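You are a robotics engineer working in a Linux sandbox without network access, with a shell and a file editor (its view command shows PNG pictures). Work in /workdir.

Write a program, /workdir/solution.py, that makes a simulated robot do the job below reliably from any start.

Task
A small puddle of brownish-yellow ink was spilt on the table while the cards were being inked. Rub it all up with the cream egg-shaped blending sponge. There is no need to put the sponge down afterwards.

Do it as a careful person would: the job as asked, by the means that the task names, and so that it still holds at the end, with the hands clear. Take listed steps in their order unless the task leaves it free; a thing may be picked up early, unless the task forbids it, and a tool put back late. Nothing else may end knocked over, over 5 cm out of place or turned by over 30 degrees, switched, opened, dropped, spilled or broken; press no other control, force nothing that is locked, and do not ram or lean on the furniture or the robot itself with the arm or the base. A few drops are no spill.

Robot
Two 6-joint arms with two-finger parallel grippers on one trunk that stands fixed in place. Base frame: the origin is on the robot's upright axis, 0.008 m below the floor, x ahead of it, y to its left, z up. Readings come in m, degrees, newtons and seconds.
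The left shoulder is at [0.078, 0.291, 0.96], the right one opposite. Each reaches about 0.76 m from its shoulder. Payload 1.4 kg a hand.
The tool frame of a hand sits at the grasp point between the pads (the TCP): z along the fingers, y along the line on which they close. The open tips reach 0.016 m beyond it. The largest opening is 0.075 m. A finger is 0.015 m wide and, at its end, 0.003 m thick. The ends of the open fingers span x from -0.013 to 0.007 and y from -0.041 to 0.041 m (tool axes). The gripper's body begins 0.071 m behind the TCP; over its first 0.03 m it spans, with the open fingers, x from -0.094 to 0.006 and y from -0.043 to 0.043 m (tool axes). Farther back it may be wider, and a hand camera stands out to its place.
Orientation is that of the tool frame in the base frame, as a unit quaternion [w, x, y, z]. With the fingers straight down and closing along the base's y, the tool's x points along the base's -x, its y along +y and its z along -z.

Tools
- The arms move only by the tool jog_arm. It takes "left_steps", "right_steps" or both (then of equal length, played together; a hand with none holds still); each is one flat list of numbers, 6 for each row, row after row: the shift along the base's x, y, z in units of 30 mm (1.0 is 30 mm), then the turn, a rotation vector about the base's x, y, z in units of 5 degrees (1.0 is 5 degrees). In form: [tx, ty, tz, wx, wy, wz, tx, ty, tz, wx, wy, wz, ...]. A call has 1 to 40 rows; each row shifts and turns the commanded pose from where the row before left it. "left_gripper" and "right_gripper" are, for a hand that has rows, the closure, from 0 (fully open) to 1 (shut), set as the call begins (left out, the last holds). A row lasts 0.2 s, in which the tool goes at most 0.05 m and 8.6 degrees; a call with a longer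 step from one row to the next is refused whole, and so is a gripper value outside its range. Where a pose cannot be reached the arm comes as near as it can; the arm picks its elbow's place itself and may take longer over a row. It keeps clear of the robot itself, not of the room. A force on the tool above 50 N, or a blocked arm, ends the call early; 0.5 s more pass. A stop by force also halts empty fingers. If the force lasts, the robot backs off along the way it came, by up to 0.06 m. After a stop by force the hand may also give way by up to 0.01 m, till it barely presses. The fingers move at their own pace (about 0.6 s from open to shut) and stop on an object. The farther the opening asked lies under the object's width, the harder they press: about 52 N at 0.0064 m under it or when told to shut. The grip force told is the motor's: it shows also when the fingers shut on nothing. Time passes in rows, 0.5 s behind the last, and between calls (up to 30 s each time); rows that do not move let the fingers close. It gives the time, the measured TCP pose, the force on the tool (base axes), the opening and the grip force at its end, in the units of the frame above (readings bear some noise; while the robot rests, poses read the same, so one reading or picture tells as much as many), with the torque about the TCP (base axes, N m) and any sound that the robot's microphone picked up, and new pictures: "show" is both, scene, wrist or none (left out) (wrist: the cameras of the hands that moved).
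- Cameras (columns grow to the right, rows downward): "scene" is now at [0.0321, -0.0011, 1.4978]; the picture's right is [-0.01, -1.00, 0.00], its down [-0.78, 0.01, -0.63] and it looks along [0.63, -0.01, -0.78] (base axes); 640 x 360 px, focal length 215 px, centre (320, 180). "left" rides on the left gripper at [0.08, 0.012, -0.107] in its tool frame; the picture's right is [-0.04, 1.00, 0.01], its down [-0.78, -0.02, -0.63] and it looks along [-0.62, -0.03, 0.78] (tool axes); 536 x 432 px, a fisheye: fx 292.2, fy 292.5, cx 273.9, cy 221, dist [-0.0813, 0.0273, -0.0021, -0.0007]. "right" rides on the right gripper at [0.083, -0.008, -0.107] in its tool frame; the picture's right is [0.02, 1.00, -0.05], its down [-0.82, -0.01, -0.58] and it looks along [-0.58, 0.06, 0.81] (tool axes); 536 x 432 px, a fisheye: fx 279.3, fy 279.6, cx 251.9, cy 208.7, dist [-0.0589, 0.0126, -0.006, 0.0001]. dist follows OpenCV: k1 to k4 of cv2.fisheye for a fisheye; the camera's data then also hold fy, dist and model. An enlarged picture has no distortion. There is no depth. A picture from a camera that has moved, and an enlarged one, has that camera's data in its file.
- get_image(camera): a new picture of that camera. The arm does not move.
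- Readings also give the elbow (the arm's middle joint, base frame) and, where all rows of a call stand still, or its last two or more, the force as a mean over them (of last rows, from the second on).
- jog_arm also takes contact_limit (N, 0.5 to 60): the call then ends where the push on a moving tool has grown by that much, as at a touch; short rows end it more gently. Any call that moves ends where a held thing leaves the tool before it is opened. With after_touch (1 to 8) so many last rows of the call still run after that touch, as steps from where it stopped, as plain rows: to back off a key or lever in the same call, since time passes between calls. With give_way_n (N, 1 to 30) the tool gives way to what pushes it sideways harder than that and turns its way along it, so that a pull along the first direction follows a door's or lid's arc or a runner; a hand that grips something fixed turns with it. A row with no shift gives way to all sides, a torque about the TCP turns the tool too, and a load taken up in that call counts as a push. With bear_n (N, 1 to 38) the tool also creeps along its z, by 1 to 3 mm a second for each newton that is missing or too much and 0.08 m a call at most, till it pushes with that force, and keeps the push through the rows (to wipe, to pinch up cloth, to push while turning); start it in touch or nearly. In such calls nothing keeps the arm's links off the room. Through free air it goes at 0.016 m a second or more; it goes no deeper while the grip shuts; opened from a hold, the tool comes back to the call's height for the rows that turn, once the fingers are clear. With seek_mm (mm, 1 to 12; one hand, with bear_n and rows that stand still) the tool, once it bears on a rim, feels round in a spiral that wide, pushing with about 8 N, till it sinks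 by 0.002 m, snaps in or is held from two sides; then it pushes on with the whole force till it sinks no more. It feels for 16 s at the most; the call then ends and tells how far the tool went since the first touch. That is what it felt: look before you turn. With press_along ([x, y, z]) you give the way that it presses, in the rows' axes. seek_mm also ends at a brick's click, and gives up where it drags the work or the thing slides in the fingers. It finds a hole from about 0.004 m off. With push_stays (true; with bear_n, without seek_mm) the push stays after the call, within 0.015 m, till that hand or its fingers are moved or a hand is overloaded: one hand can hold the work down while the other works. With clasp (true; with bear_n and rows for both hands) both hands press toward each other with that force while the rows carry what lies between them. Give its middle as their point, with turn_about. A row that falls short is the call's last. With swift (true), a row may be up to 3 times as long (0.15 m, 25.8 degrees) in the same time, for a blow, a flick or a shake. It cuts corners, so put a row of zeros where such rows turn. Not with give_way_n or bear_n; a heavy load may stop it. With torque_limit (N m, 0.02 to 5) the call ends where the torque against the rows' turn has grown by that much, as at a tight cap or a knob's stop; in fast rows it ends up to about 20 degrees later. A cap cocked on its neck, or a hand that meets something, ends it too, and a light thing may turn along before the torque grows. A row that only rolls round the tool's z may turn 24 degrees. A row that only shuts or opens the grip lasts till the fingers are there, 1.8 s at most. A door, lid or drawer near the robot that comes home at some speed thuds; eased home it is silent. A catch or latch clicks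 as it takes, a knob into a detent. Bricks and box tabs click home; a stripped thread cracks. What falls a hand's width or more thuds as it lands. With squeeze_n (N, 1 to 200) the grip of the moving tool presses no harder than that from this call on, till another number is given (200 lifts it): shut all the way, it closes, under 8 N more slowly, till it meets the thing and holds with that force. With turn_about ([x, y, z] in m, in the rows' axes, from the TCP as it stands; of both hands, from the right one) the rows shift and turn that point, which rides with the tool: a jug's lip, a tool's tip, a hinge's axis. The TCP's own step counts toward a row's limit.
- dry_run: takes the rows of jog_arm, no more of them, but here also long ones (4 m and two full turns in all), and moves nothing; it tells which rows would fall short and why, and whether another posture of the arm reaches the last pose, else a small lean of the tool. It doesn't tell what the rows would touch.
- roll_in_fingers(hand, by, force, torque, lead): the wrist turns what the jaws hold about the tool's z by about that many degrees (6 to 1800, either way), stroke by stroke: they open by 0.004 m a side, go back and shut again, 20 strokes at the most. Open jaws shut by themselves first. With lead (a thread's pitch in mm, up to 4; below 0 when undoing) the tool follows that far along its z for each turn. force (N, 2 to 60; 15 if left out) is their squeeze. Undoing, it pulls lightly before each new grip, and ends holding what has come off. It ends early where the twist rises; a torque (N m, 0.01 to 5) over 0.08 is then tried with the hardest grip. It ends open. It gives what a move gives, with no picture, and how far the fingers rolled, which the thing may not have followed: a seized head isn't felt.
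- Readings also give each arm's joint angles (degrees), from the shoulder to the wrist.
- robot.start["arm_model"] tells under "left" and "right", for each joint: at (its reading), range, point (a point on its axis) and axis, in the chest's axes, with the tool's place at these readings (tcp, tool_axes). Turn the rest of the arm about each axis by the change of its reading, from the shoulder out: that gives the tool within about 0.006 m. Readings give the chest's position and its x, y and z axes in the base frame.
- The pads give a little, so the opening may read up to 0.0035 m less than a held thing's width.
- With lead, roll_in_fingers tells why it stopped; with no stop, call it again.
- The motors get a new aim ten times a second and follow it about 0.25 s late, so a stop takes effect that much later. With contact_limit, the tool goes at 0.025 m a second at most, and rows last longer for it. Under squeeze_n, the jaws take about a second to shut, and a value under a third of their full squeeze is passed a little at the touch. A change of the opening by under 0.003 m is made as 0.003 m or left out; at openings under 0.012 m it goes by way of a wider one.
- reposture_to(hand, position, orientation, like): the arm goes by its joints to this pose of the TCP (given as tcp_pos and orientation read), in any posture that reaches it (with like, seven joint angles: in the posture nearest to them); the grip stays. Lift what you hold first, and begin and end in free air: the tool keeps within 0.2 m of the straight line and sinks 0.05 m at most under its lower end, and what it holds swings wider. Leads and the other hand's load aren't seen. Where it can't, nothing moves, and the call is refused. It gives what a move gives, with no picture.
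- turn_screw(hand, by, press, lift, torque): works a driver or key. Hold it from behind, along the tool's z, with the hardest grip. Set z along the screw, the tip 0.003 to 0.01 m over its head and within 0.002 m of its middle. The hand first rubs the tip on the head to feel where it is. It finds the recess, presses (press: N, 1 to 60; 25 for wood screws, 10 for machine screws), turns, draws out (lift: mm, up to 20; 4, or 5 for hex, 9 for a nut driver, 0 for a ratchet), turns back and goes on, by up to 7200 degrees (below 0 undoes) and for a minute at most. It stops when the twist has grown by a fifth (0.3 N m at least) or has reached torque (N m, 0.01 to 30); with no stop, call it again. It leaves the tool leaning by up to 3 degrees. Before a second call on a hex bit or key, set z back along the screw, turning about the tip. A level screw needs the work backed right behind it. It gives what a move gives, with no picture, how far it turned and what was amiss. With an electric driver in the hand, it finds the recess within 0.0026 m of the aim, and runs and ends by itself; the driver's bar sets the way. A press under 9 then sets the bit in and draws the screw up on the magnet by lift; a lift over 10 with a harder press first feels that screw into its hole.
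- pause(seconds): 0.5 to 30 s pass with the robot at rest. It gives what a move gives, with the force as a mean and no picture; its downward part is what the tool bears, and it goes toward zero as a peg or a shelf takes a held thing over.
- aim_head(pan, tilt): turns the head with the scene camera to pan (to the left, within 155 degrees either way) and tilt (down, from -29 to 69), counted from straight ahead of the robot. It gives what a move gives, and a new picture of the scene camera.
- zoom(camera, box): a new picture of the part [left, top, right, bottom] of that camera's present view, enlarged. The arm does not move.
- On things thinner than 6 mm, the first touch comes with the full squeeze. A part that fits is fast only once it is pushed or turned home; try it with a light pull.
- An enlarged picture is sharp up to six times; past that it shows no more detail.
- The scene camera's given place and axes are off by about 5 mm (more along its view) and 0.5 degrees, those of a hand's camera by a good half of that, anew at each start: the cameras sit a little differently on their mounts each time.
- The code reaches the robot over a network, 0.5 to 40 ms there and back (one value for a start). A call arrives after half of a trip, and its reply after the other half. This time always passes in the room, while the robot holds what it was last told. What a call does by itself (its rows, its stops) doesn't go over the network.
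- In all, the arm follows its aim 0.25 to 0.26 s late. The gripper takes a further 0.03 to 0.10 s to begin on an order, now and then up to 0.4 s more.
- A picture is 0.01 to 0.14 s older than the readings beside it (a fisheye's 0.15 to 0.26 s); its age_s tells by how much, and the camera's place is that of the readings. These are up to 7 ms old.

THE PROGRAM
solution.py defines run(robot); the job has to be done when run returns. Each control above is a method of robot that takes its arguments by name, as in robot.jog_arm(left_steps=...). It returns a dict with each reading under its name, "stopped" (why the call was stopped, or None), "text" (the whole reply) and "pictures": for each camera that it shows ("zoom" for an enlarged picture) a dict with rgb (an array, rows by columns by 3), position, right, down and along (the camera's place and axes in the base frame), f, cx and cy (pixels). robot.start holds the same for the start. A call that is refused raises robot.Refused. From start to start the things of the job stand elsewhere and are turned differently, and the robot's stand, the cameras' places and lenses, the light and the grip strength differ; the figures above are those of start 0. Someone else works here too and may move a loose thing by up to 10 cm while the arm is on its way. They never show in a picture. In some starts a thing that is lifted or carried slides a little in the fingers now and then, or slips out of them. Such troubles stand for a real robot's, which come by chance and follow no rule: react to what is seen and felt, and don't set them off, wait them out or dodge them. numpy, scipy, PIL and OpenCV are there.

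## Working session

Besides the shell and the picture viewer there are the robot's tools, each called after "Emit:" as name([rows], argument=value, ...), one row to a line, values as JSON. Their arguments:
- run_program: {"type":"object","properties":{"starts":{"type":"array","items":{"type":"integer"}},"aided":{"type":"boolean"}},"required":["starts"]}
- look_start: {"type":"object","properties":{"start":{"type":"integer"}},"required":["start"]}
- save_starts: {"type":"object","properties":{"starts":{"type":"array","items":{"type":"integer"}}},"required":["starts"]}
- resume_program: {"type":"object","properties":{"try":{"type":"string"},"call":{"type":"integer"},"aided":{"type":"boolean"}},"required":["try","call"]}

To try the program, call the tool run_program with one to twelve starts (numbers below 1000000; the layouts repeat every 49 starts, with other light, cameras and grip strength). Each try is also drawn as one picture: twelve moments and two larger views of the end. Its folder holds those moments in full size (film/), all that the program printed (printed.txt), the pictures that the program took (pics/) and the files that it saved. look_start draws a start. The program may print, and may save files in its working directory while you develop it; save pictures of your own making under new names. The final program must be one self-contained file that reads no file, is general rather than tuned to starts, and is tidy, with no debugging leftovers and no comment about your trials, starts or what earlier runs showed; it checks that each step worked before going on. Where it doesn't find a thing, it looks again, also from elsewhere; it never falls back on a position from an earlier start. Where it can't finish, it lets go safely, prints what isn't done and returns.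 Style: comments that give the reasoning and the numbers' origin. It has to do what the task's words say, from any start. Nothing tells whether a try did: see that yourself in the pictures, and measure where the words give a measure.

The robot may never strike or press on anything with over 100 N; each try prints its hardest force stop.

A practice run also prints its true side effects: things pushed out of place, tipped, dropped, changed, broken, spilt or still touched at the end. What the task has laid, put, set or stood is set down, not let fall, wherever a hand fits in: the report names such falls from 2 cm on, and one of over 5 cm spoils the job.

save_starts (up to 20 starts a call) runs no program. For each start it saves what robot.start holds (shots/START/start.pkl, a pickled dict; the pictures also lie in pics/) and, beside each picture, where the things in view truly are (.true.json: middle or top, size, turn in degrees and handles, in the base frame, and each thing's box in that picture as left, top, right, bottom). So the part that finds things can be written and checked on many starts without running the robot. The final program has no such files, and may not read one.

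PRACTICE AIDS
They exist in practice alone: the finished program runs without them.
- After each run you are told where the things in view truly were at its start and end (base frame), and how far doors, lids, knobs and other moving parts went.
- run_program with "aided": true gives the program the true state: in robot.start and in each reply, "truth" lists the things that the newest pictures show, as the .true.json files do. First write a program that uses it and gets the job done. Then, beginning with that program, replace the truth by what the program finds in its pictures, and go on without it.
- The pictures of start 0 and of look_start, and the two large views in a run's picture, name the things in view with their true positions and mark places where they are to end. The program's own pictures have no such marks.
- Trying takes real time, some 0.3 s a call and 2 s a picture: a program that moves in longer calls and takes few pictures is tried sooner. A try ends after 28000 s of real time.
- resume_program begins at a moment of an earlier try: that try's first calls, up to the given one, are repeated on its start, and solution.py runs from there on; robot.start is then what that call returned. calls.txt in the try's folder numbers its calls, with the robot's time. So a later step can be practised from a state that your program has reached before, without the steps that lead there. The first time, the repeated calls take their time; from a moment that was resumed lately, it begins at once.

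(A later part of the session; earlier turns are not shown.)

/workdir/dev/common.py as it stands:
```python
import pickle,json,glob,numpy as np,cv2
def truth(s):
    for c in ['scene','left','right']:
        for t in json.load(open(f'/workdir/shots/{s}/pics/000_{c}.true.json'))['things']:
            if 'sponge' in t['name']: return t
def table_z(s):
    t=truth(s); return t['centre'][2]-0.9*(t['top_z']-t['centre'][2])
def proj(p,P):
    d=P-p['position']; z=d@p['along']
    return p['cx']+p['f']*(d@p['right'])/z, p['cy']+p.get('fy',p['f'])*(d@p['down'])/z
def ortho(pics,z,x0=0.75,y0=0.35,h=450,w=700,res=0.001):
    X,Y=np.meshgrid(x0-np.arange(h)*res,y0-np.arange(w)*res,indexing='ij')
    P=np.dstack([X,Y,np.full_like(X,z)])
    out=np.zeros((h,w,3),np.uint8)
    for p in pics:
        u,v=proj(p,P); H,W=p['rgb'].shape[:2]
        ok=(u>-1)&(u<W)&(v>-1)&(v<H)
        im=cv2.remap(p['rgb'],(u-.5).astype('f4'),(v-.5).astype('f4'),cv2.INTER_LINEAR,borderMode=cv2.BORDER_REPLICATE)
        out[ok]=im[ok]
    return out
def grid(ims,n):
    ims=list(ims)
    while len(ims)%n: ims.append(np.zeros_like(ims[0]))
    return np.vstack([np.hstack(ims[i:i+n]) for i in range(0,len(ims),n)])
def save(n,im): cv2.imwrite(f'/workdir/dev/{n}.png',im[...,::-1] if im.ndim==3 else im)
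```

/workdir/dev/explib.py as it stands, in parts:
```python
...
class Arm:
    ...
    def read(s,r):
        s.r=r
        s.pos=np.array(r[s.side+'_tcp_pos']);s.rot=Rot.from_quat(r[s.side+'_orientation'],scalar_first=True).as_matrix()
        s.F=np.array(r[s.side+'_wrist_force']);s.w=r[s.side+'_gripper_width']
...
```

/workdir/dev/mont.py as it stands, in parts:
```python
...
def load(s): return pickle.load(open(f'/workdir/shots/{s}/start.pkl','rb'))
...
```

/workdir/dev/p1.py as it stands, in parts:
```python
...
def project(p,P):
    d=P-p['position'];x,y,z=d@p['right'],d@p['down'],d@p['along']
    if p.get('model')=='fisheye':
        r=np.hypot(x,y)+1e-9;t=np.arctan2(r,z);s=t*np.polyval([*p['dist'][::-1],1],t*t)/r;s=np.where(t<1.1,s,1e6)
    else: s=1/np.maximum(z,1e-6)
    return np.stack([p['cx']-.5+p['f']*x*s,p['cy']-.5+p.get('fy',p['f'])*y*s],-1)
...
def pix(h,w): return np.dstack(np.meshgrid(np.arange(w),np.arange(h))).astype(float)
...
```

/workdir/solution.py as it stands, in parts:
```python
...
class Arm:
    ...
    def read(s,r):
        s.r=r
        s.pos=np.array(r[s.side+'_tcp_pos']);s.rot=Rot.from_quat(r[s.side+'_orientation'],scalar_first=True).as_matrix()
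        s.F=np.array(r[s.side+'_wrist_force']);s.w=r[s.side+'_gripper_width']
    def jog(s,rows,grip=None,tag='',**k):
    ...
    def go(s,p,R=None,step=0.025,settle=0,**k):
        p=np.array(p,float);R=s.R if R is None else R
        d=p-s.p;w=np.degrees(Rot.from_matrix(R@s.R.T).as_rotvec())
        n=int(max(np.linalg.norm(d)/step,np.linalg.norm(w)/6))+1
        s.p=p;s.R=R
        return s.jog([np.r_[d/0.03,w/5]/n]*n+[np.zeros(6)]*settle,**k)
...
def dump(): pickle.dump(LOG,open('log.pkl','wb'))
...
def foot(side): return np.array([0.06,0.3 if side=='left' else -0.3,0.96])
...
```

View /workdir/dev/a.png

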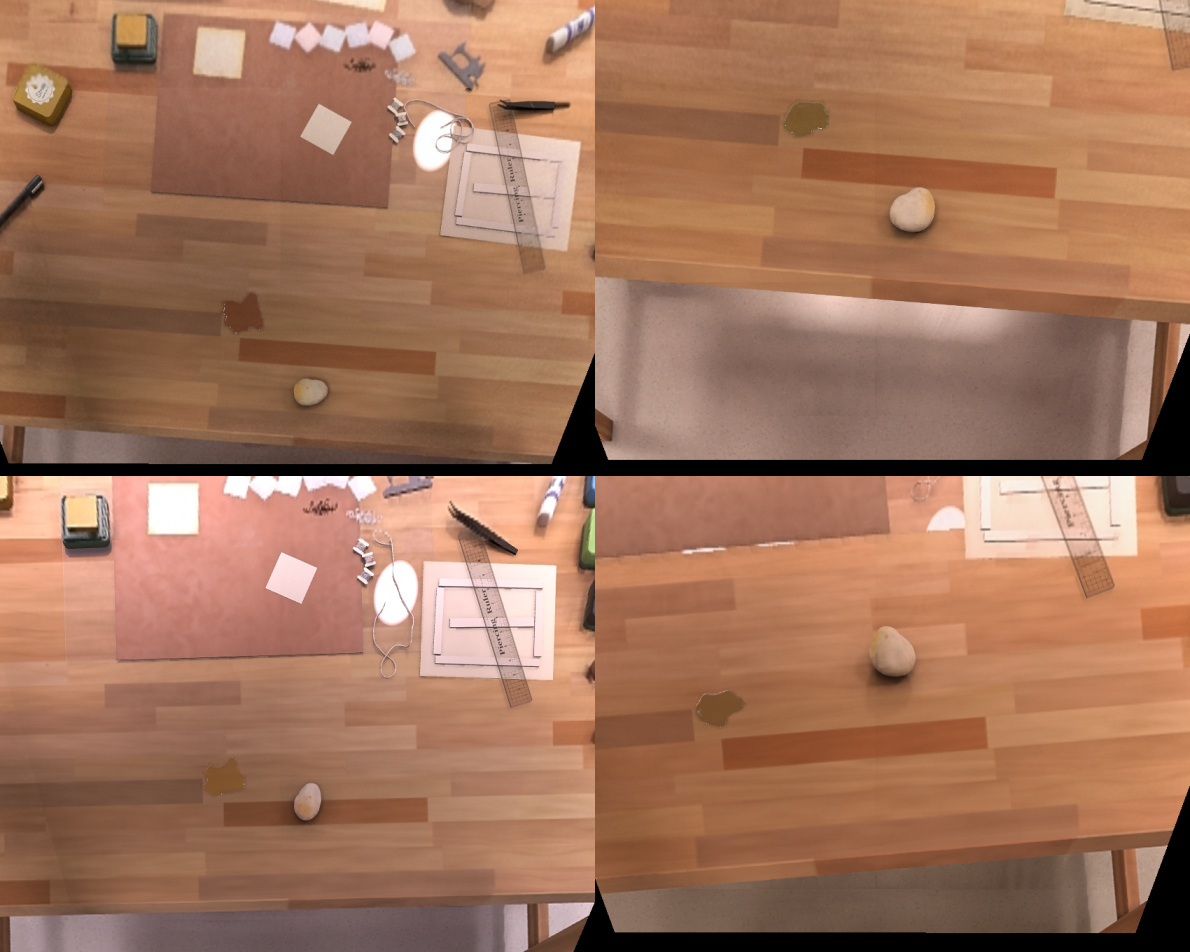

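```bash
cd /workdir/dev; cat > p2.py <<'E'
from p1 import *
import time
def tones(rgb,blur=1.0):
    r,g,b=np.moveaxis(np.log(cv2.GaussianBlur(rgb,(0,0),blur)+8),2,0)
    return np.dstack([g,2.5*(g-r),1.5*(b-g)]).astype('f4')
def sample(im,uv): return cv2.remap(im,uv.astype('f4').reshape(len(uv),-1,2),None,cv2.INTER_LINEAR,borderMode=cv2.BORDER_REPLICATE).reshape(uv.shape[:-1]+im.shape[2:])
def grain(t):
    gx=cv2.Sobel(t,-1,1,0,ksize=5)/128;gy=cv2.Sobel(t,-1,0,1,ksize=5)/128
    z=((gy+1j*gx)**2).sum(2);z=cv2.blur(z.real,(31,9))+1j*cv2.blur(z.imag,(31,9))
    a=np.angle(z)/2;m=(np.abs(a)<0.35)&(np.abs(z)>np.median(np.abs(z)))
    return -np.tan(np.median(a[m]))
def bare(t,slope):
    h,w=t.shape[:2];uv=pix(h,w)
    cols=uv[:,::5].copy();cols[...,1]+=slope*(cols[...,0]-w/2)
    med=ndi.median_filter(sample(cv2.blur(t,(5,1)),cols),size=(1,41,1),mode='reflect')
    return sample(med,np.dstack([uv[...,0]/5,uv[...,1]-slope*(uv[...,0]-w/2)]))
def trace(t,seed,rmin,rmax,full,stiff):
    ang=np.arange(72)*np.pi/36;rad=np.arange(rmin,rmax+1.);d=np.c_[np.cos(ang),np.sin(ang)]
    uv=seed+d[:,None]*rad[:,None]
    e=np.linalg.norm(sample(t,uv+1.2*d[:,None])-sample(t,uv-1.2*d[:,None]),axis=2)
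    gain=e/(e+full);pen=stiff*(rad[:,None]-rad)**2
    tot=np.zeros(len(rad));back=[]
    for i in range(144):
        c=tot-pen;back.append(c.argmax(1));tot=c.max(1)+gain[i%72]
    k=tot.argmax();path=np.zeros(72,int)
    for i in range(143,35,-1):
        path[i%72]=k;k=back[i][k]
    return uv[np.arange(72),path],e[np.arange(72),path]
def fill(shape,o,grow=0):
    m=np.zeros(shape[:2],'u1');cv2.fillPoly(m,[o.round().astype('i4')],1)
    if grow: cv2.polylines(m,[o.round().astype('i4')],True,int(grow>0),2*abs(grow)+1)
    return m>0
def peaks(s,n):
    v,u=np.nonzero((s==ndi.maximum_filter(s,31))&(s>0));o=np.argsort(-s[v,u])[:n];return np.c_[u[o],v[o]].astype(float)
def centroid(o):
    m=cv2.moments(o.astype('f4'));return np.array([m['m10'],m['m01']])/m['m00']
def blobs(t,rest,seeds,*a):
    for seed in seeds:
        for _ in range(3):
            o,e=trace(t,seed,*a);seed=centroid(o)
        ins=fill(t.shape,o,-3);ring=fill(t.shape,o,25)&~fill(t.shape,o,10)
        m=cv2.moments(o.astype('f4'));C=np.array([[m['mu20'],m['mu11']],[m['mu11'],m['mu02']]])/m['m00']*4
        rr=np.sqrt(np.einsum('ij,jk,ik->i',o-seed,np.linalg.inv(C),o-seed))
        yield dict(c=seed,o=o,ax=2*np.sqrt(np.linalg.eigvalsh(C)),ov=rr.std(),edge=np.percentile(e,20),d=np.median(rest[ins],0),sd=np.linalg.norm(np.percentile(t[ins],85,0)-np.percentile(t[ins],15,0)),ring=np.percentile(np.linalg.norm(rest[ring],axis=1),75))
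if __name__=='__main__':
  np.set_printoptions(precision=2,suppress=True)
  M=pickle.load(open('maps.pkl','rb'));ims=[];A={'sp':[],'sp0':[],'pu':[],'pu0':[]}
  for s,m in M.items():
    t0=time.time();t=tones(m['rgb']);sl=grain(t);rest=t-bare(t,sl);mag=np.linalg.norm(rest,axis=2)
    busy=cv2.blur((mag>0.08).astype('f4'),(151,151))
    sm=cv2.GaussianBlur(rest,(0,0),6)
    sp=list(blobs(t,rest,peaks((sm[...,0]+sm[...,1])/(busy+.1),10),10,48,0.08,0.03))
    pu=list(blobs(t,rest,peaks(np.minimum(np.linalg.norm(sm,axis=2),cv2.GaussianBlur(np.minimum(mag,.2),(0,0),8))*(sm.sum(2)<0.1)/(busy+.1),14),10,55,0.04,0.012))
    tr=project(m,np.array(truth(s)['centre']))
    f=lambda b:np.r_[b['ax'],b['ov'],b['edge'],b['d'],b['sd'],b['ring'],s]
    for b in sp:A['sp' if np.linalg.norm(b['c']-tr)<20 else 'sp0'].append(f(b))
    b=min(sp,key=lambda b:np.linalg.norm(b['c']-tr))
    sc=lambda b:min(b['edge'],.1)/(b['sd']+.03)/(b['ring']+.02)*(b['ax'][0]>28)
    p=max(pu,key=sc);o=[sc(x) for x in pu if np.linalg.norm(x['c']-p['c'])>20]
    for x in pu:A['pu' if np.linalg.norm(x['c']-p['c'])<20 else 'pu0'].append(f(x))
    print(s,round(sc(p),1),round(max(o),1),end=' | ')
    for x in(b,p):
        u,v=x['c'].astype(int)-50;im=cv2.resize(cv2.getRectSubPix(m['rgb'].astype('u1'),(100,100),(u+49.5,v+49.5)),None,fx=2,fy=2)
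        for q in (x['o']-[u,v])*2+.5: im[int(np.clip(q[1],0,199)),int(np.clip(q[0],0,199))]=(0,255,255)
        ims.append(im)
  save('a',grid(ims,8));print(time.time()-t0)
  for k in ['sp','pu']:print(k,len(A[k]),'\n',np.percentile(A[k],[0,50,100],0))
  x=np.array(A['sp0']);print(x[(x[:,0]>28)&(x[:,2]<.08)&(x[:,3]>.05)&(x[:,0]<60)&(x[:,8]<.3)])
E
python3 p2.py
```

```text
0 8.3 7.0 | 1 18.8 7.5 | 2 13.2 12.6 | 
numpy/_core/fromnumeric.py:3860: RuntimeWarning: Mean of empty slice.
  return _methods._mean(a, axis=axis, dtype=dtype,
numpy/_core/_methods.py:136: RuntimeWarning: invalid value encountered in divide
  ret = um.true_divide(
Traceback (most recent call last):
  File "/workdir/dev/p2.py", line 53, in <module>
    pu=list(blobs(t,rest,peaks(np.minimum(np.linalg.norm(sm,axis=2),cv2.GaussianBlur(np.minimum(mag,.2),(0,0),8))*(sm.sum(2)<0.1)/(busy+.1),14),10,55,0.04,0.012))
  File "/workdir/dev/p2.py", line 44, in blobs
    yield dict(c=seed,o=o,ax=2*np.sqrt(np.linalg.eigvalsh(C)),ov=rr.std(),edge=np.percentile(e,20),d=np.median(rest[ins],0),sd=np.linalg.norm(np.percentile(t[ins],85,0)-np.percentile(t[ins],15,0)),ring=np.percentile(np.linalg.norm(rest[ring],axis=1),75))
                                                                                                                                              ~~~~~~~~~~~~~^^^^^^^^^^^^^
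IndexError: index -1 is out of bounds for axis 0 with size 0
```

View /workdir/dev/a.png

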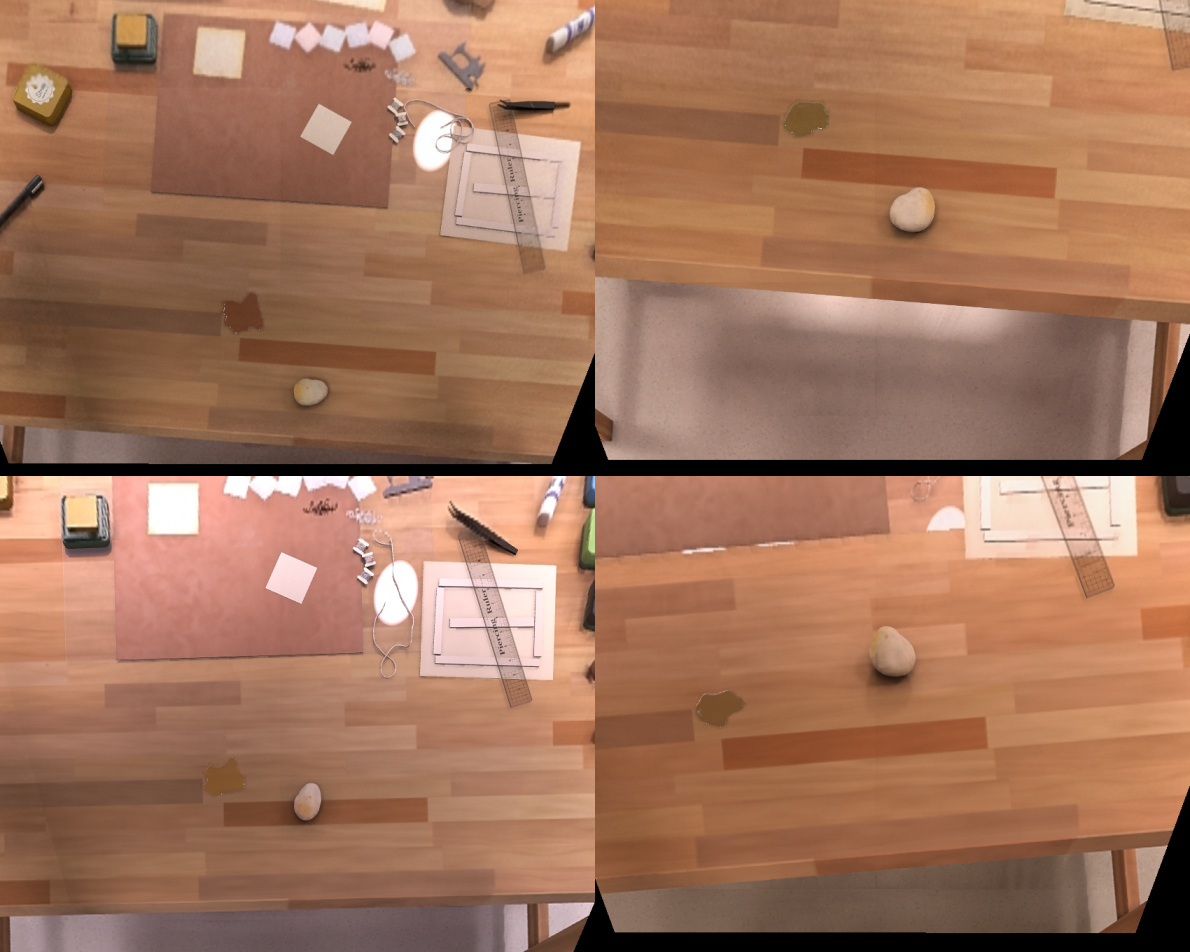

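```bash
cd /workdir/dev; python3 - <<'E'
s=open('p2.py').read()
s=s.replace("        ins=fill(t.shape,o,-3)","        if o.min()<2 or (o>np.array(t.shape[1::-1])-3).any(): continue\n        ins=fill(t.shape,o,-3)")
s=s.replace("*(b['ax'][0]>28)","*(b['ax'][0]>28)*(b['d'][0]<0.08)*(b['d'][0]>-0.8)*min(1,np.linalg.norm(b['d'])/.12)")
open('p2.py','w').write(s)
E
python3 p2.py 2>&1 | tail -40
```

```text
0 8.3 4.0 | 1 18.8 6.2 | 2 12.6 7.8 | 3 11.1 10.3 | 4 15.2 6.8 | 5 14.5 7.9 | 6 13.2 4.5 | 7 16.6 10.8 | 8 17.4 1.2 | 9 14.7 5.8 | 10 14.0 1.1 | 11 11.8 3.9 | 12 18.1 1.9 | 15 23.3 3.6 | 16 18.7 4.4 | 18 23.4 4.4 | 21 13.7 3.7 | 23 17.4 3.1 | 25 15.6 3.7 | 28 19.3 5.0 | 31 14.0 3.9 | 32 13.2 4.2 | 33 18.2 2.7 | 37 15.9 2.5 | 0.4623854160308838
sp 26 
 [[35.17 49.1   0.03  0.18  0.07  0.1  -0.13  0.13  0.06  0.  ]
 [45.86 70.08  0.04  0.32  0.29  0.34  0.22  0.33  0.09 10.5 ]
 [62.88 83.48  0.05  0.55  0.59  0.87  0.47  0.68  0.2  37.  ]]
pu 24 
 [[39.48 53.93  0.05  0.12 -0.26 -0.5  -0.69  0.04  0.03  0.  ]
 [45.98 60.96  0.09  0.19 -0.14 -0.18 -0.2   0.07  0.05 11.5 ]
 [50.7  71.66  0.14  0.32 -0.02  0.1   0.    0.1   0.1  37.  ]]
[[43.99 85.68  0.08  0.3   0.29  0.49  0.07  0.01  0.1   4.  ]
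 [35.4  37.78  0.07  0.31  0.33  0.39  0.15  0.08  0.21  7.  ]
 [36.54 37.45  0.08  0.32  0.04  0.07  0.08  0.03  0.16  7.  ]
 [37.11 54.62  0.08  0.23  0.05 -0.02  0.    0.12  0.23  9.  ]
 [56.17 87.17  0.04  0.24  0.14  0.31  0.23  0.02  0.17  9.  ]
 [33.95 35.56  0.07  0.3   0.32  0.35  0.1   0.04  0.24 10.  ]
 [35.39 37.29  0.07  0.26  0.35  0.33  0.06  0.07  0.26 11.  ]
 [28.51 46.1   0.08  0.18  0.15 -0.01 -0.    0.71  0.15 11.  ]
 [48.71 74.48  0.08  0.07  0.11  0.06  0.02  0.13  0.11 25.  ]
 [55.92 85.13  0.05  0.27  0.38  0.41  0.12  0.04  0.15 31.  ]
 [33.99 36.76  0.06  0.23  0.32  0.46  0.15  0.07  0.25 31.  ]
 [34.25 37.34  0.07  0.24  0.04  0.2   0.02  0.06  0.16 31.  ]
 [36.89 76.11  0.08  0.14  0.52  0.11  0.01  0.1   0.19 32.  ]
 [38.96 82.02  0.07  0.16  0.16  0.23  0.04  0.02  0.1  32.  ]
 [44.51 79.24  0.05  0.17  0.16  0.14  0.04  0.12  0.15 33.  ]]
```

View /workdir/dev/a.png

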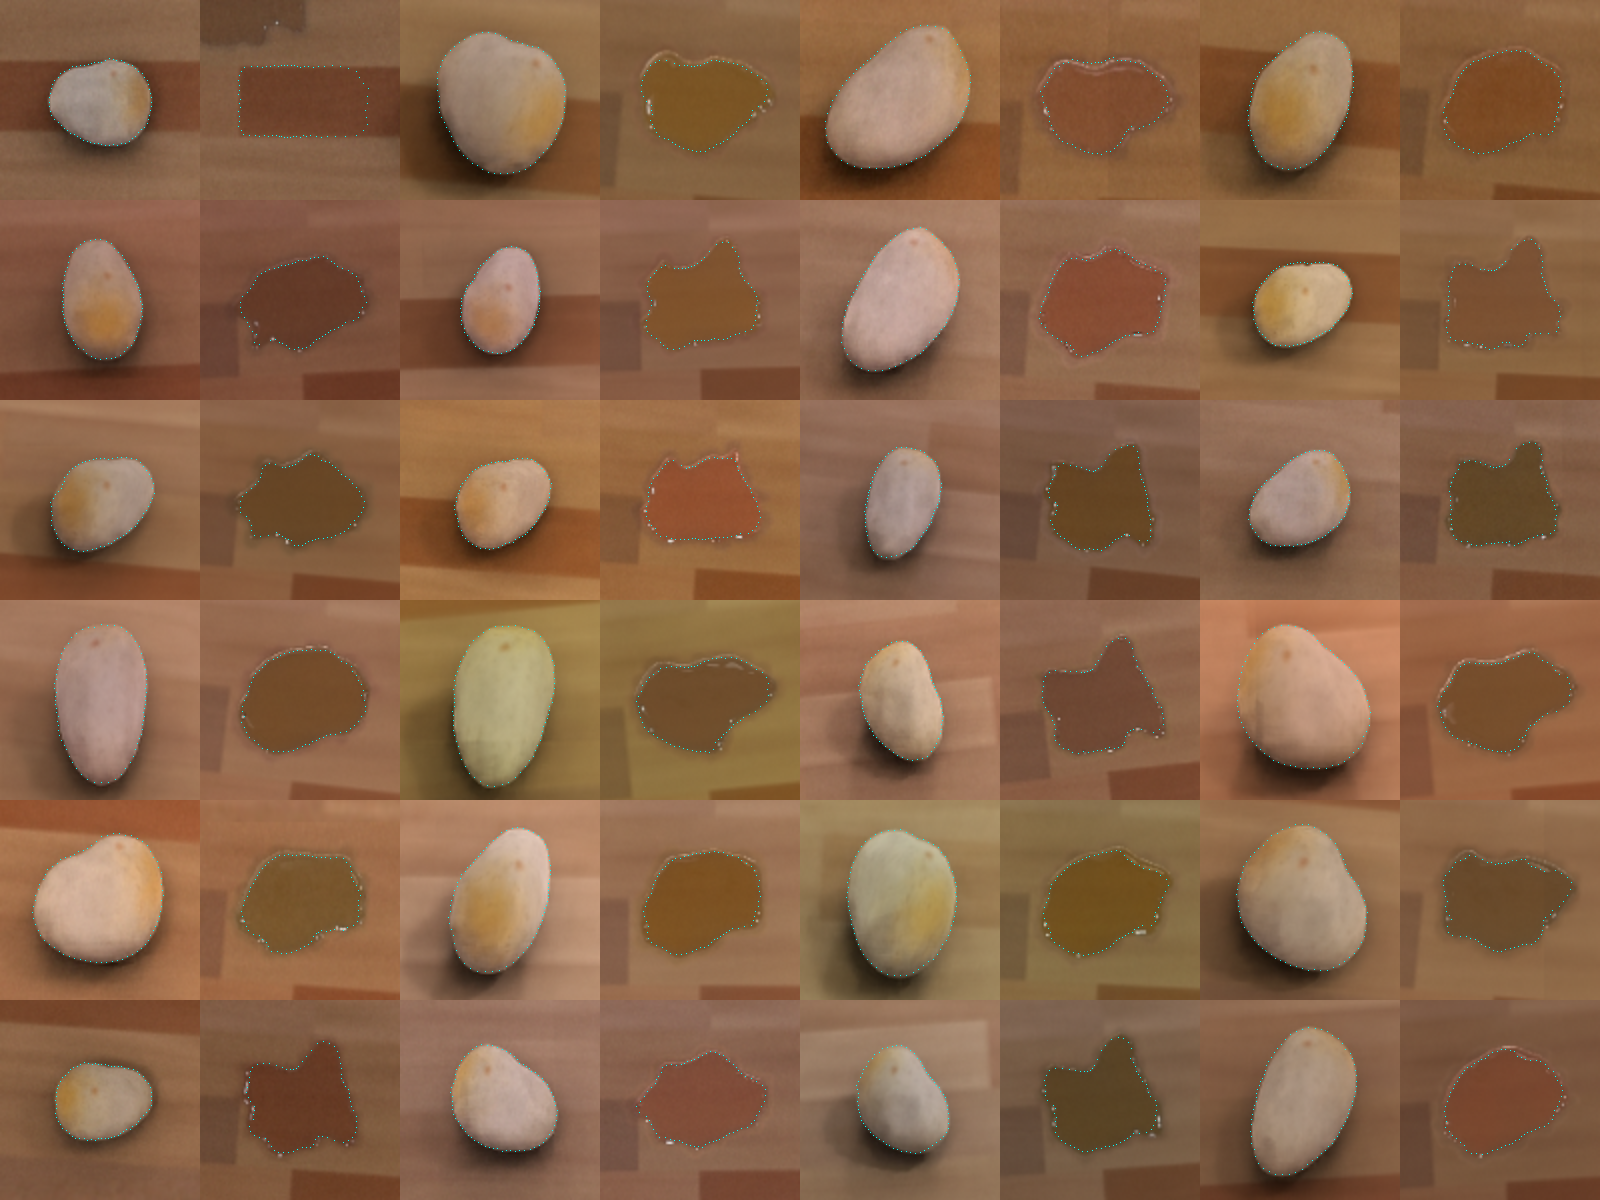

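```bash
cd /workdir/dev; cat > p3.py <<'E'
from p2 import *
from scipy.spatial.transform import Rotation as Rot
def warp(p,t,P):
    uv=project(p,P);h,w=t.shape[:2]
    ok=((uv>1)&(uv<[w-2,h-2])).all(-1)
    return sample(t,np.clip(uv,-1,2000)),ok
def woody(t,ok):
    mid=np.median(t[ok],0)
    return ok
def pattern(t,ok,fine,wide):
    w=ok.astype('f4')
    def mean(a,s): return cv2.GaussianBlur(a*w[...,None],(0,0),s)/(cv2.GaussianBlur(w,(0,0),s)[...,None]+1e-4)
    band=mean(t,fine)-mean(t,wide)
    return band/np.sqrt(mean(band**2,wide).sum(2,keepdims=True)+0.01**2)*w[...,None]
def hand_mask(p):
    rgb=cv2.GaussianBlur(p['rgb'].astype('f4'),(0,0),1.5)
    ok=(rgb[...,0]-rgb[...,2]>0.4*np.percentile(rgb[...,0]-rgb[...,2],80))
    return cv2.erode(ok.astype('u1'),np.ones((7,7))).astype('f4')
def floor_grid(c,half,cell,z):
    a=np.arange(-half,half,cell);X,Y=np.meshgrid(c[0]+a,c[1]+a,indexing='ij');return np.dstack([X,Y,np.full_like(X,z)])
def register(m,p,zs,dbg=None):
    mt=np.dstack([tones(m['rgb'],1.2),hand_mask(m)]);pt=np.dstack([tones(p['rgb'].astype('f4'),1.2),hand_mask(p)])
    cam=dict(p)
    def pair(cam,G,fine,wide,joint):
        a,oa=warp(cam,pt,G);b,ob=warp(m,mt,G);v=G-cam['position']
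        oa&=(a[...,3]>.9)&(-v[...,2]>0.4*np.linalg.norm(v,axis=2));ob&=b[...,3]>.9
        if joint: oa=ob=oa&ob
        return pattern(a[...,:3],oa,fine,wide),pattern(b[...,:3],ob,fine,wide),oa,ob
    best=(-1,)
    for z in zs:
        G=floor_grid([0.55,0],0.36,0.004,z);a,b,oa,ob=pair(cam,G,.8,4,False);n=10
        b=np.pad(b,((n,n),(n,n),(0,0)))
        sc=cv2.matchTemplate(b,a,cv2.TM_CCORR)/np.sqrt((oa&ob).sum()+500)
        i,j=np.unravel_index(sc.argmax(),sc.shape)
        if sc.max()>best[0]:best=(sc.max(),z,np.array([i-n,j-n,0])*0.004,G[oa&ob].mean(0))
    _,z,sh,mid=best
    v=mid-cam['position'];turn=Rot.align_vectors(v+sh,v)[0]
    def moved(cam,sh,turn): return dict(cam,position=cam['position']+sh,**{k:turn.apply(cam[k]) for k in('right','down','along')})
    cam=moved(cam,0,turn)
    for cell,fine,wide,its in[(0.004,1.5,6,8),(0.004,.7,3,6),(0.002,.8,4,6)]:
        G=floor_grid(mid,0.28,cell,z)
        for _ in range(its):
            a,b,ok,_=pair(cam,G,fine,wide,True)
            agree=cv2.GaussianBlur((a*b).sum(2),(0,0),wide)/(cv2.GaussianBlur((a*a+b*b).sum(2),(0,0),wide)/2+1e-3)
            ok=ndi.binary_erosion(ok,iterations=2)
            gx,gy=[g[ok] for g in np.gradient((a+b)/2,cell,axis=(0,1))];v=(G[ok]-cam['position'])[:,None]
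            g=np.stack([gx,gy,-(gx*v[...,0]+gy*v[...,1])/v[...,2]],-1)
            w=np.clip(agree[ok],0.1,1)[:,None]
            J=(np.concatenate([g,np.cross(v,g)],-1)*w[...,None]).reshape(-1,6);r=((a-b)[ok]*w).ravel()
            st=np.linalg.solve(J.T@J+np.eye(6),J.T@r)
            cam=moved(cam,st[:3],Rot.from_rotvec(st[3:]))
    if dbg is not None: dbg+= [np.clip(x*70+128,0,255).astype('u1')[::-1,::-1] for x in (a,b)]
    return cam,z,agree[ok].mean(),ok.sum()*cell**2,np.linalg.norm(st[:3])
if __name__=='__main__':
    np.set_printoptions(precision=1,suppress=True)
    m=pickle.load(open('maps.pkl','rb'))[0];dbg=[]
    L=[('start',pickle.load(open('../shots/0/start.pkl','rb')))]+pickle.load(open('../runs/005_start0/log.pkl','rb'))+pickle.load(open('../runs/007_start0/log.pkl','rb'))
    for t,r in L:
        if 'left' not in r['pictures'] or t in('sq8','sq15','sq30'):continue
        p=r['pictures']['left'];t0=time.time()
        cam,z,q,area,st=register(m,p,np.arange(0.78,0.98,0.01),dbg)
        D=Rot.align_vectors([cam[k] for k in('right','down','along')],[p[k] for k in('right','down','along')])[0]
        tcp=np.array(r['left_tcp_pos']);arm=D.apply(tcp-p['position']);b=cam['position']-m['position']
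        k=(tcp-arm-m['position'])@b/(b@b);zz=m['position'][2]+k*(z-m['position'][2])
        k=(0.831-m['position'][2])/(z-m['position'][2])
        print(t,'z %.3f %.4f q %.2f area %.3f st %.2f'%(z,zz,q,area,st*1000),'rot',np.degrees(D.as_rotvec()),'tcp err',(m['position']+k*b+arm-tcp)*1000,'%.1fs'%(time.time()-t0))
    save('a',grid(dbg[:4]+dbg[-14:-10],4))
E
python3 p3.py
```

```text
start z 0.850 0.8257 q 0.80 area 0.156 st 0.05 rot [2.3 1.2 0.7] tcp err [-2.7  8.3  7. ] 0.6s
hover z 0.840 0.8322 q 0.82 area 0.156 st 0.00 rot [2.5 0.9 1.4] tcp err [ 3.1 10.2  5.4] 0.6s
hover2 z 0.840 0.8318 q 0.83 area 0.108 st 0.00 rot [2.7 1.2 0.8] tcp err [ 3.1 10.   4.8] 0.6s
at z 0.830 0.8310 q 0.85 area 0.077 st 0.00 rot [2.7 1.2 0.9] tcp err [ 2.9 10.4  5.3] 0.6s
sq3 z 0.830 0.8311 q 0.86 area 0.082 st 0.00 rot [2.7 1.1 0.7] tcp err [ 2.8 10.   4.9] 0.6s
sq200 z 0.830 0.8311 q 0.86 area 0.082 st 0.00 rot [2.7 1.1 0.7] tcp err [2.8 9.9 5. ] 0.6s
lift z 0.840 0.8320 q 0.83 area 0.115 st 0.00 rot [2.7 1.1 0.8] tcp err [3.6 9.7 4.8] 0.6s
over z 0.830 0.8288 q 0.82 area 0.163 st 0.00 rot [1.8 1.8 0.6] tcp err [-0.5  5.8  5.5] 0.6s
pressed z 0.830 0.8289 q 0.84 area 0.101 st 0.00 rot [1.8 2.  0.6] tcp err [-1.2  6.2  5. ] 0.6s
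wipe z 0.820 0.8294 q 0.84 area 0.104 st 0.00 rot [2.5 1.8 0.8] tcp err [ 0.3 12.8  7.9] 0.6s
up z 0.830 0.8313 q 0.83 area 0.143 st 0.00 rot [2.2 1.6 0.6] tcp err [-0.4  7.2  2.1] 0.6s
hover z 0.840 0.8327 q 0.86 area 0.103 st 0.00 rot [3.1 1.1 1. ] tcp err [ 3.3 11.5  3.1] 0.6s
at z 0.830 0.8331 q 0.87 area 0.063 st 0.00 rot [3.1 1.1 1. ] tcp err [ 4.  12.   2.7] 0.6s
sq3 z 0.830 0.8330 q 0.87 area 0.062 st 0.00 rot [3.1 1.  0.8] tcp err [ 3.9 11.4  2.6] 0.6s
sq200 z 0.830 0.8330 q 0.87 area 0.065 st 0.00 rot [3.  1.  0.8] tcp err [ 3.9 11.4  2.6] 0.6s
lift z 0.830 0.8328 q 0.86 area 0.109 st 0.00 rot [3.1 1.  0.8] tcp err [ 3.4 10.8  3. ] 0.6s
over z 0.830 0.8310 q 0.79 area 0.070 st 0.00 rot [1.6 1.9 0.8] tcp err [-3.3  6.5 -0. ] 0.6s
pressed z 0.830 0.8298 q 0.78 area 0.049 st 0.00 rot [1.6 1.9 0.9] tcp err [-3.5  6.7  1.5] 0.6s
wipe z 0.830 0.8318 q 0.77 area 0.050 st 0.00 rot [2.1 1.5 1.3] tcp err [-1.1 12.3  1.7] 0.6s
up z 0.830 0.8337 q 0.81 area 0.096 st 0.03 rot [2.1 1.7 1.1] tcp err [-0.8  8.6 -1.6] 0.6s
```

View /workdir/dev/a.png

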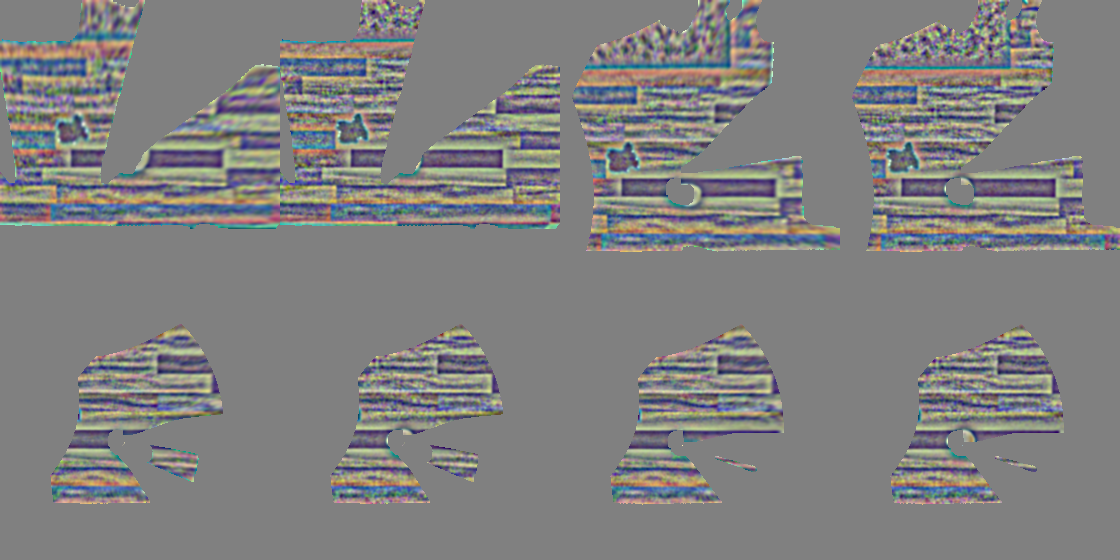

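```bash
cd /workdir/dev; cat > t3.py <<'E'
from p3 import *
np.set_printoptions(precision=0,suppress=True)
M=pickle.load(open('maps.pkl','rb'))
for s,m in M.items():
    r=pickle.load(open(f'../shots/{s}/start.pkl','rb'));print(s,end=' ')
    for side in['left','right']:
        p=r['pictures'][side]
        try: cam,z,q,area,st=register(m,p,np.arange(0.78,min(0.98,p['position'][2]-.05),0.01))
        except Exception as e: print('fail',end=' | ');continue
        D=Rot.align_vectors([cam[k] for k in('right','down','along')],[p[k] for k in('right','down','along')])[0]
        tcp=np.array(r[side+'_tcp_pos']);arm=D.apply(tcp-p['position']);b=cam['position']-m['position']
        k=(tcp-arm-m['position'])@b/(b@b);zz=m['position'][2]+k*(z-m['position'][2])
        print('dz %.0f q %.2f a %.3f'%((zz-table_z(s))*1000,q,area),np.degrees(D.as_rotvec()),end=' | ')
    print()
E
python3 t3.py 2>/dev/null
```

```text
0 dz -5 q 0.80 a 0.156 [2. 1. 1.] | dz -11 q 0.66 a 0.154 [-3. -0. -1.] | 
1 dz 5 q 0.61 a 0.104 [-0.  2. -1.] | dz -1 q 0.54 a 0.072 [ 0. -3. -1.] | 
2 dz 2 q 0.81 a 0.066 [ 0.  1. -3.] | dz -5 q 0.72 a 0.032 [1. 1. 4.] | 
3 dz -60 q 0.32 a 0.024 [ 6. -5.  9.] | dz -157 q 0.27 a 0.039 [-1.  1.  1.] | 
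4 dz -2 q 0.60 a 0.068 [-1.  2. -0.] | dz 1 q 0.67 a 0.058 [ 1. -1.  1.] | 
5 dz 4 q 0.82 a 0.144 [2. 2. 2.] | dz 4 q 0.82 a 0.084 [-0.  1.  0.] | 
6 dz 3 q 0.83 a 0.118 [ 0.  2. -3.] | dz -1 q 0.76 a 0.072 [ 4. -1.  2.] | 
7 dz -1 q 0.75 a 0.182 [-0. -0. -3.] | dz -4 q 0.70 a 0.112 [ 4.  0. -3.] | 
8 dz -1 q 0.78 a 0.066 [ 1. -2. -1.] | dz -1 q 0.85 a 0.086 [-0.  1.  1.] | 
9 dz 2 q 0.81 a 0.120 [3. 3. 2.] | dz 13 q 0.76 a 0.151 [-2.  1.  2.] | 
10 dz 5 q 0.80 a 0.147 [1. 3. 1.] | dz -5 q 0.75 a 0.117 [-4. -1.  4.] | 
11 dz 20 q 0.79 a 0.143 [ 5.  2. -0.] | dz 9 q 0.73 a 0.151 [-2.  1.  1.] | 
12 dz 1 q 0.70 a 0.105 [-2. -2.  1.] | dz 7 q 0.82 a 0.059 [-2. -2.  5.] | 
15 dz -6 q 0.71 a 0.036 [0. 2. 2.] | dz -113 q 0.18 a 0.035 [ 4. -3.  6.] | 
16 dz 2 q 0.80 a 0.102 [ 1.  0. -0.] | dz -9 q 0.72 a 0.104 [4. 3. 3.] | 
18 dz 8 q 0.85 a 0.049 [ 3. -1.  2.] | dz -88 q 0.17 a 0.052 [4. 8. 3.] | 
21 dz -132 q 0.14 a 0.118 [-8. -1. -9.] | dz -130 q 0.12 a 0.081 [-4. -5. -7.] | 
23 dz -103 q 0.10 a 0.062 [-0. -2. -0.] | dz -55 q 0.14 a 0.032 [3. 9. 6.] | 
25 dz 0 q 0.36 a 0.013 [-27.   8. -32.] | dz -207 q 0.08 a 0.056 [-3. -1. -0.] | 
28 dz 0 q 0.82 a 0.082 [1. 1. 2.] | dz 3 q 0.54 a 0.049 [ 3. -1. -0.] | 
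31 dz 3 q 0.78 a 0.163 [2. 3. 1.] | dz 8 q 0.78 a 0.147 [-3.  0. -1.] | 
32 dz -1 q 0.82 a 0.064 [-2. -3.  1.] | dz 0 q 0.77 a 0.056 [-0.  1.  1.] | 
33 dz -7 q 0.73 a 0.150 [ 3. -1. -6.] | dz 8 q 0.85 a 0.089 [-0. -1.  1.] | 
37 dz -139 q 0.14 a 0.101 [ 7. -5.  8.] | dz -145 q 0.15 a 0.093 [-2.  2. -3.] | 
```

```bash
cd /workdir; cat > dev/core.py <<'E'
"""Rub up the puddle of ink with the egg-shaped blending sponge.

1. With the arms out of the way, the head camera maps the table and finds ink and sponge.
2. A hand camera's picture is laid onto that map by the pattern of the wood. This gives the
   table's height and the hand's true pose, which the motors' readings miss by some degrees.
3. A hand takes the sponge across its waist. Where no hand reaches both sponge and ink well,
   the nearer hand first sets the sponge down within reach of the other.
4. The sponge is rubbed over the ink in slow, overlapping strokes, round after round, until
   the head camera sees no ink and a further round changes nothing.

Lengths are in metres and angles in degrees. Places are those of the head camera's map.
"""
import itertools

import cv2
import numpy as np
from scipy import ndimage
from scipy.spatial.transform import Rotation

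UP = np.array([0.0, 0.0, 1.0])
FINGERS_DOWN = np.diag([-1.0, 1.0, -1.0])
OUTWARD = {"left": 1.0, "right": -1.0}      # the sign of y on each arm's own side

# The arm's links, as robot.start["arm_model"] gives them.
UPPER_ARM = 0.264
FOREARM = np.hypot(0.245, 0.060)
FOREARM_KINK = np.arctan2(0.060, 0.245)
SHOULDER_OUT = 0.020                        # from the upright first axis to the second
WRIST_DROP = 0.074                          # from the wrist's first axis to its second
WRIST_IN_TOOL = np.array([-0.044, 0.0, -0.1663])
CAMERA_IN_TOOL = np.array([0.082, 0.0, -0.107])

# Where the sponge's middle is held. The tips end 0.016 beyond the TCP, so they reach 7 mm
# past its middle, and about 12 mm of the 40 mm thick sponge stand out beyond them.
HOLD_IN_TOOL = np.array([-0.003, 0.0, 0.009])
PINCHED_HALF_SIZE = np.array([0.026, 0.011, 0.021])   # the squeezed sponge, in tool axes
SQUEEZE_N = 30          # pinches the foam to about 8 mm, firm against the drag of rubbing
EMPTY_WIDTH = 0.003     # shut fingers read less than this when they hold nothing
PRESS_N = 2             # the joints' friction adds to it; the foam gives about 1 mm per newton

TABLE_HEIGHTS = np.arange(0.76, 1.0, 0.01)  # a work table, with room for the 8 % change of size
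TRAVEL_Z = 1.06         # fingertips pass over the sponge even on the highest of these tables
HOVER = 0.06            # over the grip: the open tips are then 30 mm over the sponge
CARRY = 0.016           # the sponge is carried low, so that it cannot fall far


class Unfinished(Exception):
    """A step failed and further tries did not mend it."""


def unit(v):
    return v / np.linalg.norm(v, axis=-1, keepdims=True)


def level(v):
    """The level part of a vector."""
    return v * [1.0, 1.0, 0.0]


def bearing(v):
    return np.degrees(np.arctan2(v[..., 1], v[..., 0]))


# ------------------------------------------------------------------------------- cameras

def project(view, points):
    """The pixels (column, row) at which a camera sees these points."""
    offset = points - view["position"]
    x, y, z = (offset @ view[axis] for axis in ("right", "down", "along"))
    if view.get("model") == "fisheye":
        r = np.hypot(x, y) + 1e-9
        angle = np.arctan2(r, z)
        scale = angle * np.polyval([*view["dist"][::-1], 1.0], angle ** 2) / r
        scale = np.where(angle < 1.1, scale, 1e6)       # the lens's circle ends at 1.1 rad
    else:
        scale = 1.0 / np.maximum(z, 1e-6)
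    return np.stack([view["cx"] - 0.5 + view["f"] * x * scale,
                     view["cy"] - 0.5 + view.get("fy", view["f"]) * y * scale], axis=-1)


def rays(view, pixels):
    """The lines of sight through pixels of an undistorted view."""
    slope = (pixels + 0.5 - [view["cx"], view["cy"]]) / view["f"]
    return view["along"] + slope[..., :1] * view["right"] + slope[..., 1:] * view["down"]


def on_plane(view, pixels, z):
    """Where the lines of sight through pixels meet the height z."""
    sight = rays(view, pixels)
    return view["position"] + sight * (z - view["position"][2]) / sight[..., 2:]


def pixel_grid(rows, columns):
    return np.dstack(np.meshgrid(np.arange(columns), np.arange(rows))).astype(float)


def sample(image, pixels):
    where = np.clip(pixels, -1, 4000).astype(np.float32).reshape(len(pixels), -1, 2)
    values = cv2.remap(image, where, None, cv2.INTER_LINEAR, borderMode=cv2.BORDER_REPLICATE)
    return values.reshape(pixels.shape[:-1] + image.shape[2:])


def inset(image, pixels):
    """How far pixels lie inside an image's border; below 0 outside."""
    return np.minimum(pixels, np.array(image.shape[1::-1]) - 1 - pixels).min(axis=-1)


def view_from_above(pictures, middle, rows, columns):
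    """Pictures from one place, redrawn as one that looks straight down from there.

    A pixel is 1 mm at the height of `middle`. Level things keep their shape in such a view
    at whatever height they lie; only the scale changes.
    """
    position = pictures[0]["position"]
    ahead, left, above = (middle - position) * 1000
    view = dict(position=position, right=np.array([0.0, -1, 0]), down=np.array([-1.0, 0, 0]),
                along=-UP, f=-above, cx=columns / 2 + left, cy=rows / 2 + ahead)
    points = on_plane(view, pixel_grid(rows, columns), middle[2])
    total, weights = 0.0, 1e-6
    for picture in pictures:
        pixels = project(picture, points)
        weight = np.clip(inset(picture["rgb"], pixels), 0, 40)[..., None]   # soft seams
        total = total + weight * sample(picture["rgb"], pixels)
        weights = weights + weight
    return dict(view, rgb=(total / weights).astype(np.float32))


def moved_camera(view, shift, turn):
    axes = {axis: turn.apply(view[axis]) for axis in ("right", "down", "along")}
    return dict(view, position=view["position"] + shift, **axes)


# ------------------------------------------------------------------------ finding things

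def tones(rgb, blur=1.0):
    """Brightness and two tints, as logarithms, so that light and colour cast only add to them.

    The tints are scaled up to vary about as much over the wood as its brightness does.
    """
    r, g, b = cv2.split(np.log(cv2.GaussianBlur(rgb.astype(np.float32), (0, 0), blur) + 8))
    return np.dstack([g, 2.5 * (g - r), 1.5 * (b - g)])


def warm(rgb):
    """Pixels that are coloured like wood, not grey like the robot, the floor or paper."""
    smooth = cv2.GaussianBlur(rgb.astype(np.float32), (0, 0), 1.5)
    warmth = smooth[..., 0] - smooth[..., 2]
    return ndimage.minimum_filter(warmth > 0.4 * np.percentile(warmth, 80), 7)


def grain_slope(tone):
    """The slope of the wood's grain against the rows: that of most edges within 20 degrees."""
    doubled = ((cv2.Sobel(tone, -1, 0, 1, ksize=5)
                + 1j * cv2.Sobel(tone, -1, 1, 0, ksize=5)) ** 2).sum(axis=2)
    doubled = cv2.blur(doubled.real, (31, 9)) + 1j * cv2.blur(doubled.imag, (31, 9))
    angle, strength = np.angle(doubled) / 2, np.abs(doubled)
    return -np.tan(np.median(angle[(np.abs(angle) < 0.35) & (strength > np.median(strength))]))


def bare_wood(tone, slope, length=205):
    """The table without small things: a median along the grain.

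    It keeps the long staves with their ends and drops what is under half of `length` wide.
    """
    pixels = pixel_grid(*tone.shape[:2])
    shear = np.dstack([0 * pixels[..., 0], slope * (pixels[..., 0] - tone.shape[1] / 2)])
    straight = sample(cv2.blur(tone, (5, 1)), (pixels + shear)[:, ::5])
    median = ndimage.median_filter(straight, size=(1, length // 5, 1))
    return sample(median, (pixels - shear) / [5, 1])


def peaks(score, count):
    """The pixels of the highest local maxima."""
    rows, columns = np.nonzero((score == ndimage.maximum_filter(score, 31)) & (score > 0))
    best = np.argsort(-score[rows, columns])[:count]
    return np.column_stack([columns[best], rows[best]]).astype(float)


def filled(image, outline, grow=0):
    """The mask of an outline, grown by so many pixels (shrunk, below 0)."""
    mask = np.zeros(image.shape[:2], np.uint8)
    corners = [outline.round().astype(np.int32)]
    cv2.fillPoly(mask, corners, 1)
    cv2.polylines(mask, corners, True, int(grow >= 0), 2 * abs(grow) + 1)
    return mask > 0


def ellipse(outline):
    """Middle, half axes (short, long) and their directions (columns) of an outline's area."""
    m = cv2.moments(outline.astype(np.float32))
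    spread, directions = np.linalg.eigh([[m["mu20"], m["mu11"]], [m["mu11"], m["mu02"]]])
    return np.array([m["m10"], m["m01"]]) / m["m00"], 2 * np.sqrt(spread / m["m00"]), directions


def trace_outline(tone, seed, clear_edge, stiffness):
    """The closed line round a seed that best follows edges, and their strength along it.

    Dynamic programming picks one radius on each of 72 spokes. It goes round twice and keeps
    the middle lap, whose ends meet. Edges count less and less beyond `clear_edge`.
    """
    count = 72
    angles = np.arange(count) * 2 * np.pi / count
    spokes = np.column_stack([np.cos(angles), np.sin(angles)])[:, None]
    radii = np.arange(10.0, 58.0)
    pixels = seed + spokes * radii[:, None]
    edges = np.linalg.norm(sample(tone, pixels + 1.2 * spokes)
                           - sample(tone, pixels - 1.2 * spokes), axis=2)
    jump_cost = stiffness * (radii[:, None] - radii) ** 2
    total, came_from = np.zeros(len(radii)), []
    for gain in np.tile(edges / (edges + clear_edge), (2, 1)):
        choices = total - jump_cost
        came_from.append(choices.argmax(axis=1))
        total = choices.max(axis=1) + gain
    path, radius = np.zeros(count, int), total.argmax()
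    for spoke in range(2 * count - 1, count // 2 - 1, -1):
        path[spoke % count], radius = radius, came_from[spoke][radius]
    return pixels[np.arange(count), path], edges[np.arange(count), path]


def outlines(tone, seeds, clear_edge, stiffness):
    """The outlines round these seeds, each traced anew from its own middle till it settles."""
    for seed in seeds:
        for _ in range(3):
            outline, edges = trace_outline(tone, seed, clear_edge, stiffness)
            seed = ellipse(outline)[0]
        if inset(tone, outline).min() > 2:
            yield outline, edges


def band(image, outline, near, far):
    """The values of an image from `near` to `far` pixels outside an outline."""
    return image[filled(image, outline, far) & ~filled(image, outline, near)]


def spread(values):
    """How much a set of colours differs, without its outliers."""
    return np.linalg.norm(np.subtract(*np.percentile(values, [85, 15], axis=0)))


def clutter(contrast):
    """From 0.1 on bare wood to 1.1 among other things."""
    return 0.1 + cv2.blur((np.linalg.norm(contrast, axis=2) > 0.08).astype(np.float32), (151, 151))


class Sponge:
    """An egg that lies on its side, as its outline in one view tells it."""

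    def __init__(self, view, outline, table):
        self.table, self.eye = table, view["position"]
        sights = unit(rays(view, outline))
        towards = unit(sights.mean(axis=0))
        across = unit(np.cross(towards, [0.0, 1.0, 0.0]))
        plane = np.array([across, np.cross(towards, across)])
        flat = 1000 * (sights / (sights @ towards)[:, None]) @ plane.T      # in milliradians
        middle, half, directions = ellipse(flat)
        self.sight = unit(towards + middle / 1000 @ plane)
        self.half_angle = half[0] / 1000
        self.slimness = half[1] / half[0]
        self.raggedness = np.linalg.norm((flat - middle) @ directions / half, axis=1).std()
        # The long axis is level and lies in the plane of the sight and the outline's long axis.
        long_way = directions[:, 1] @ plane
        self.heading = bearing(long_way - self.sight * long_way[2] / self.sight[2])

    @property
    def radius(self):
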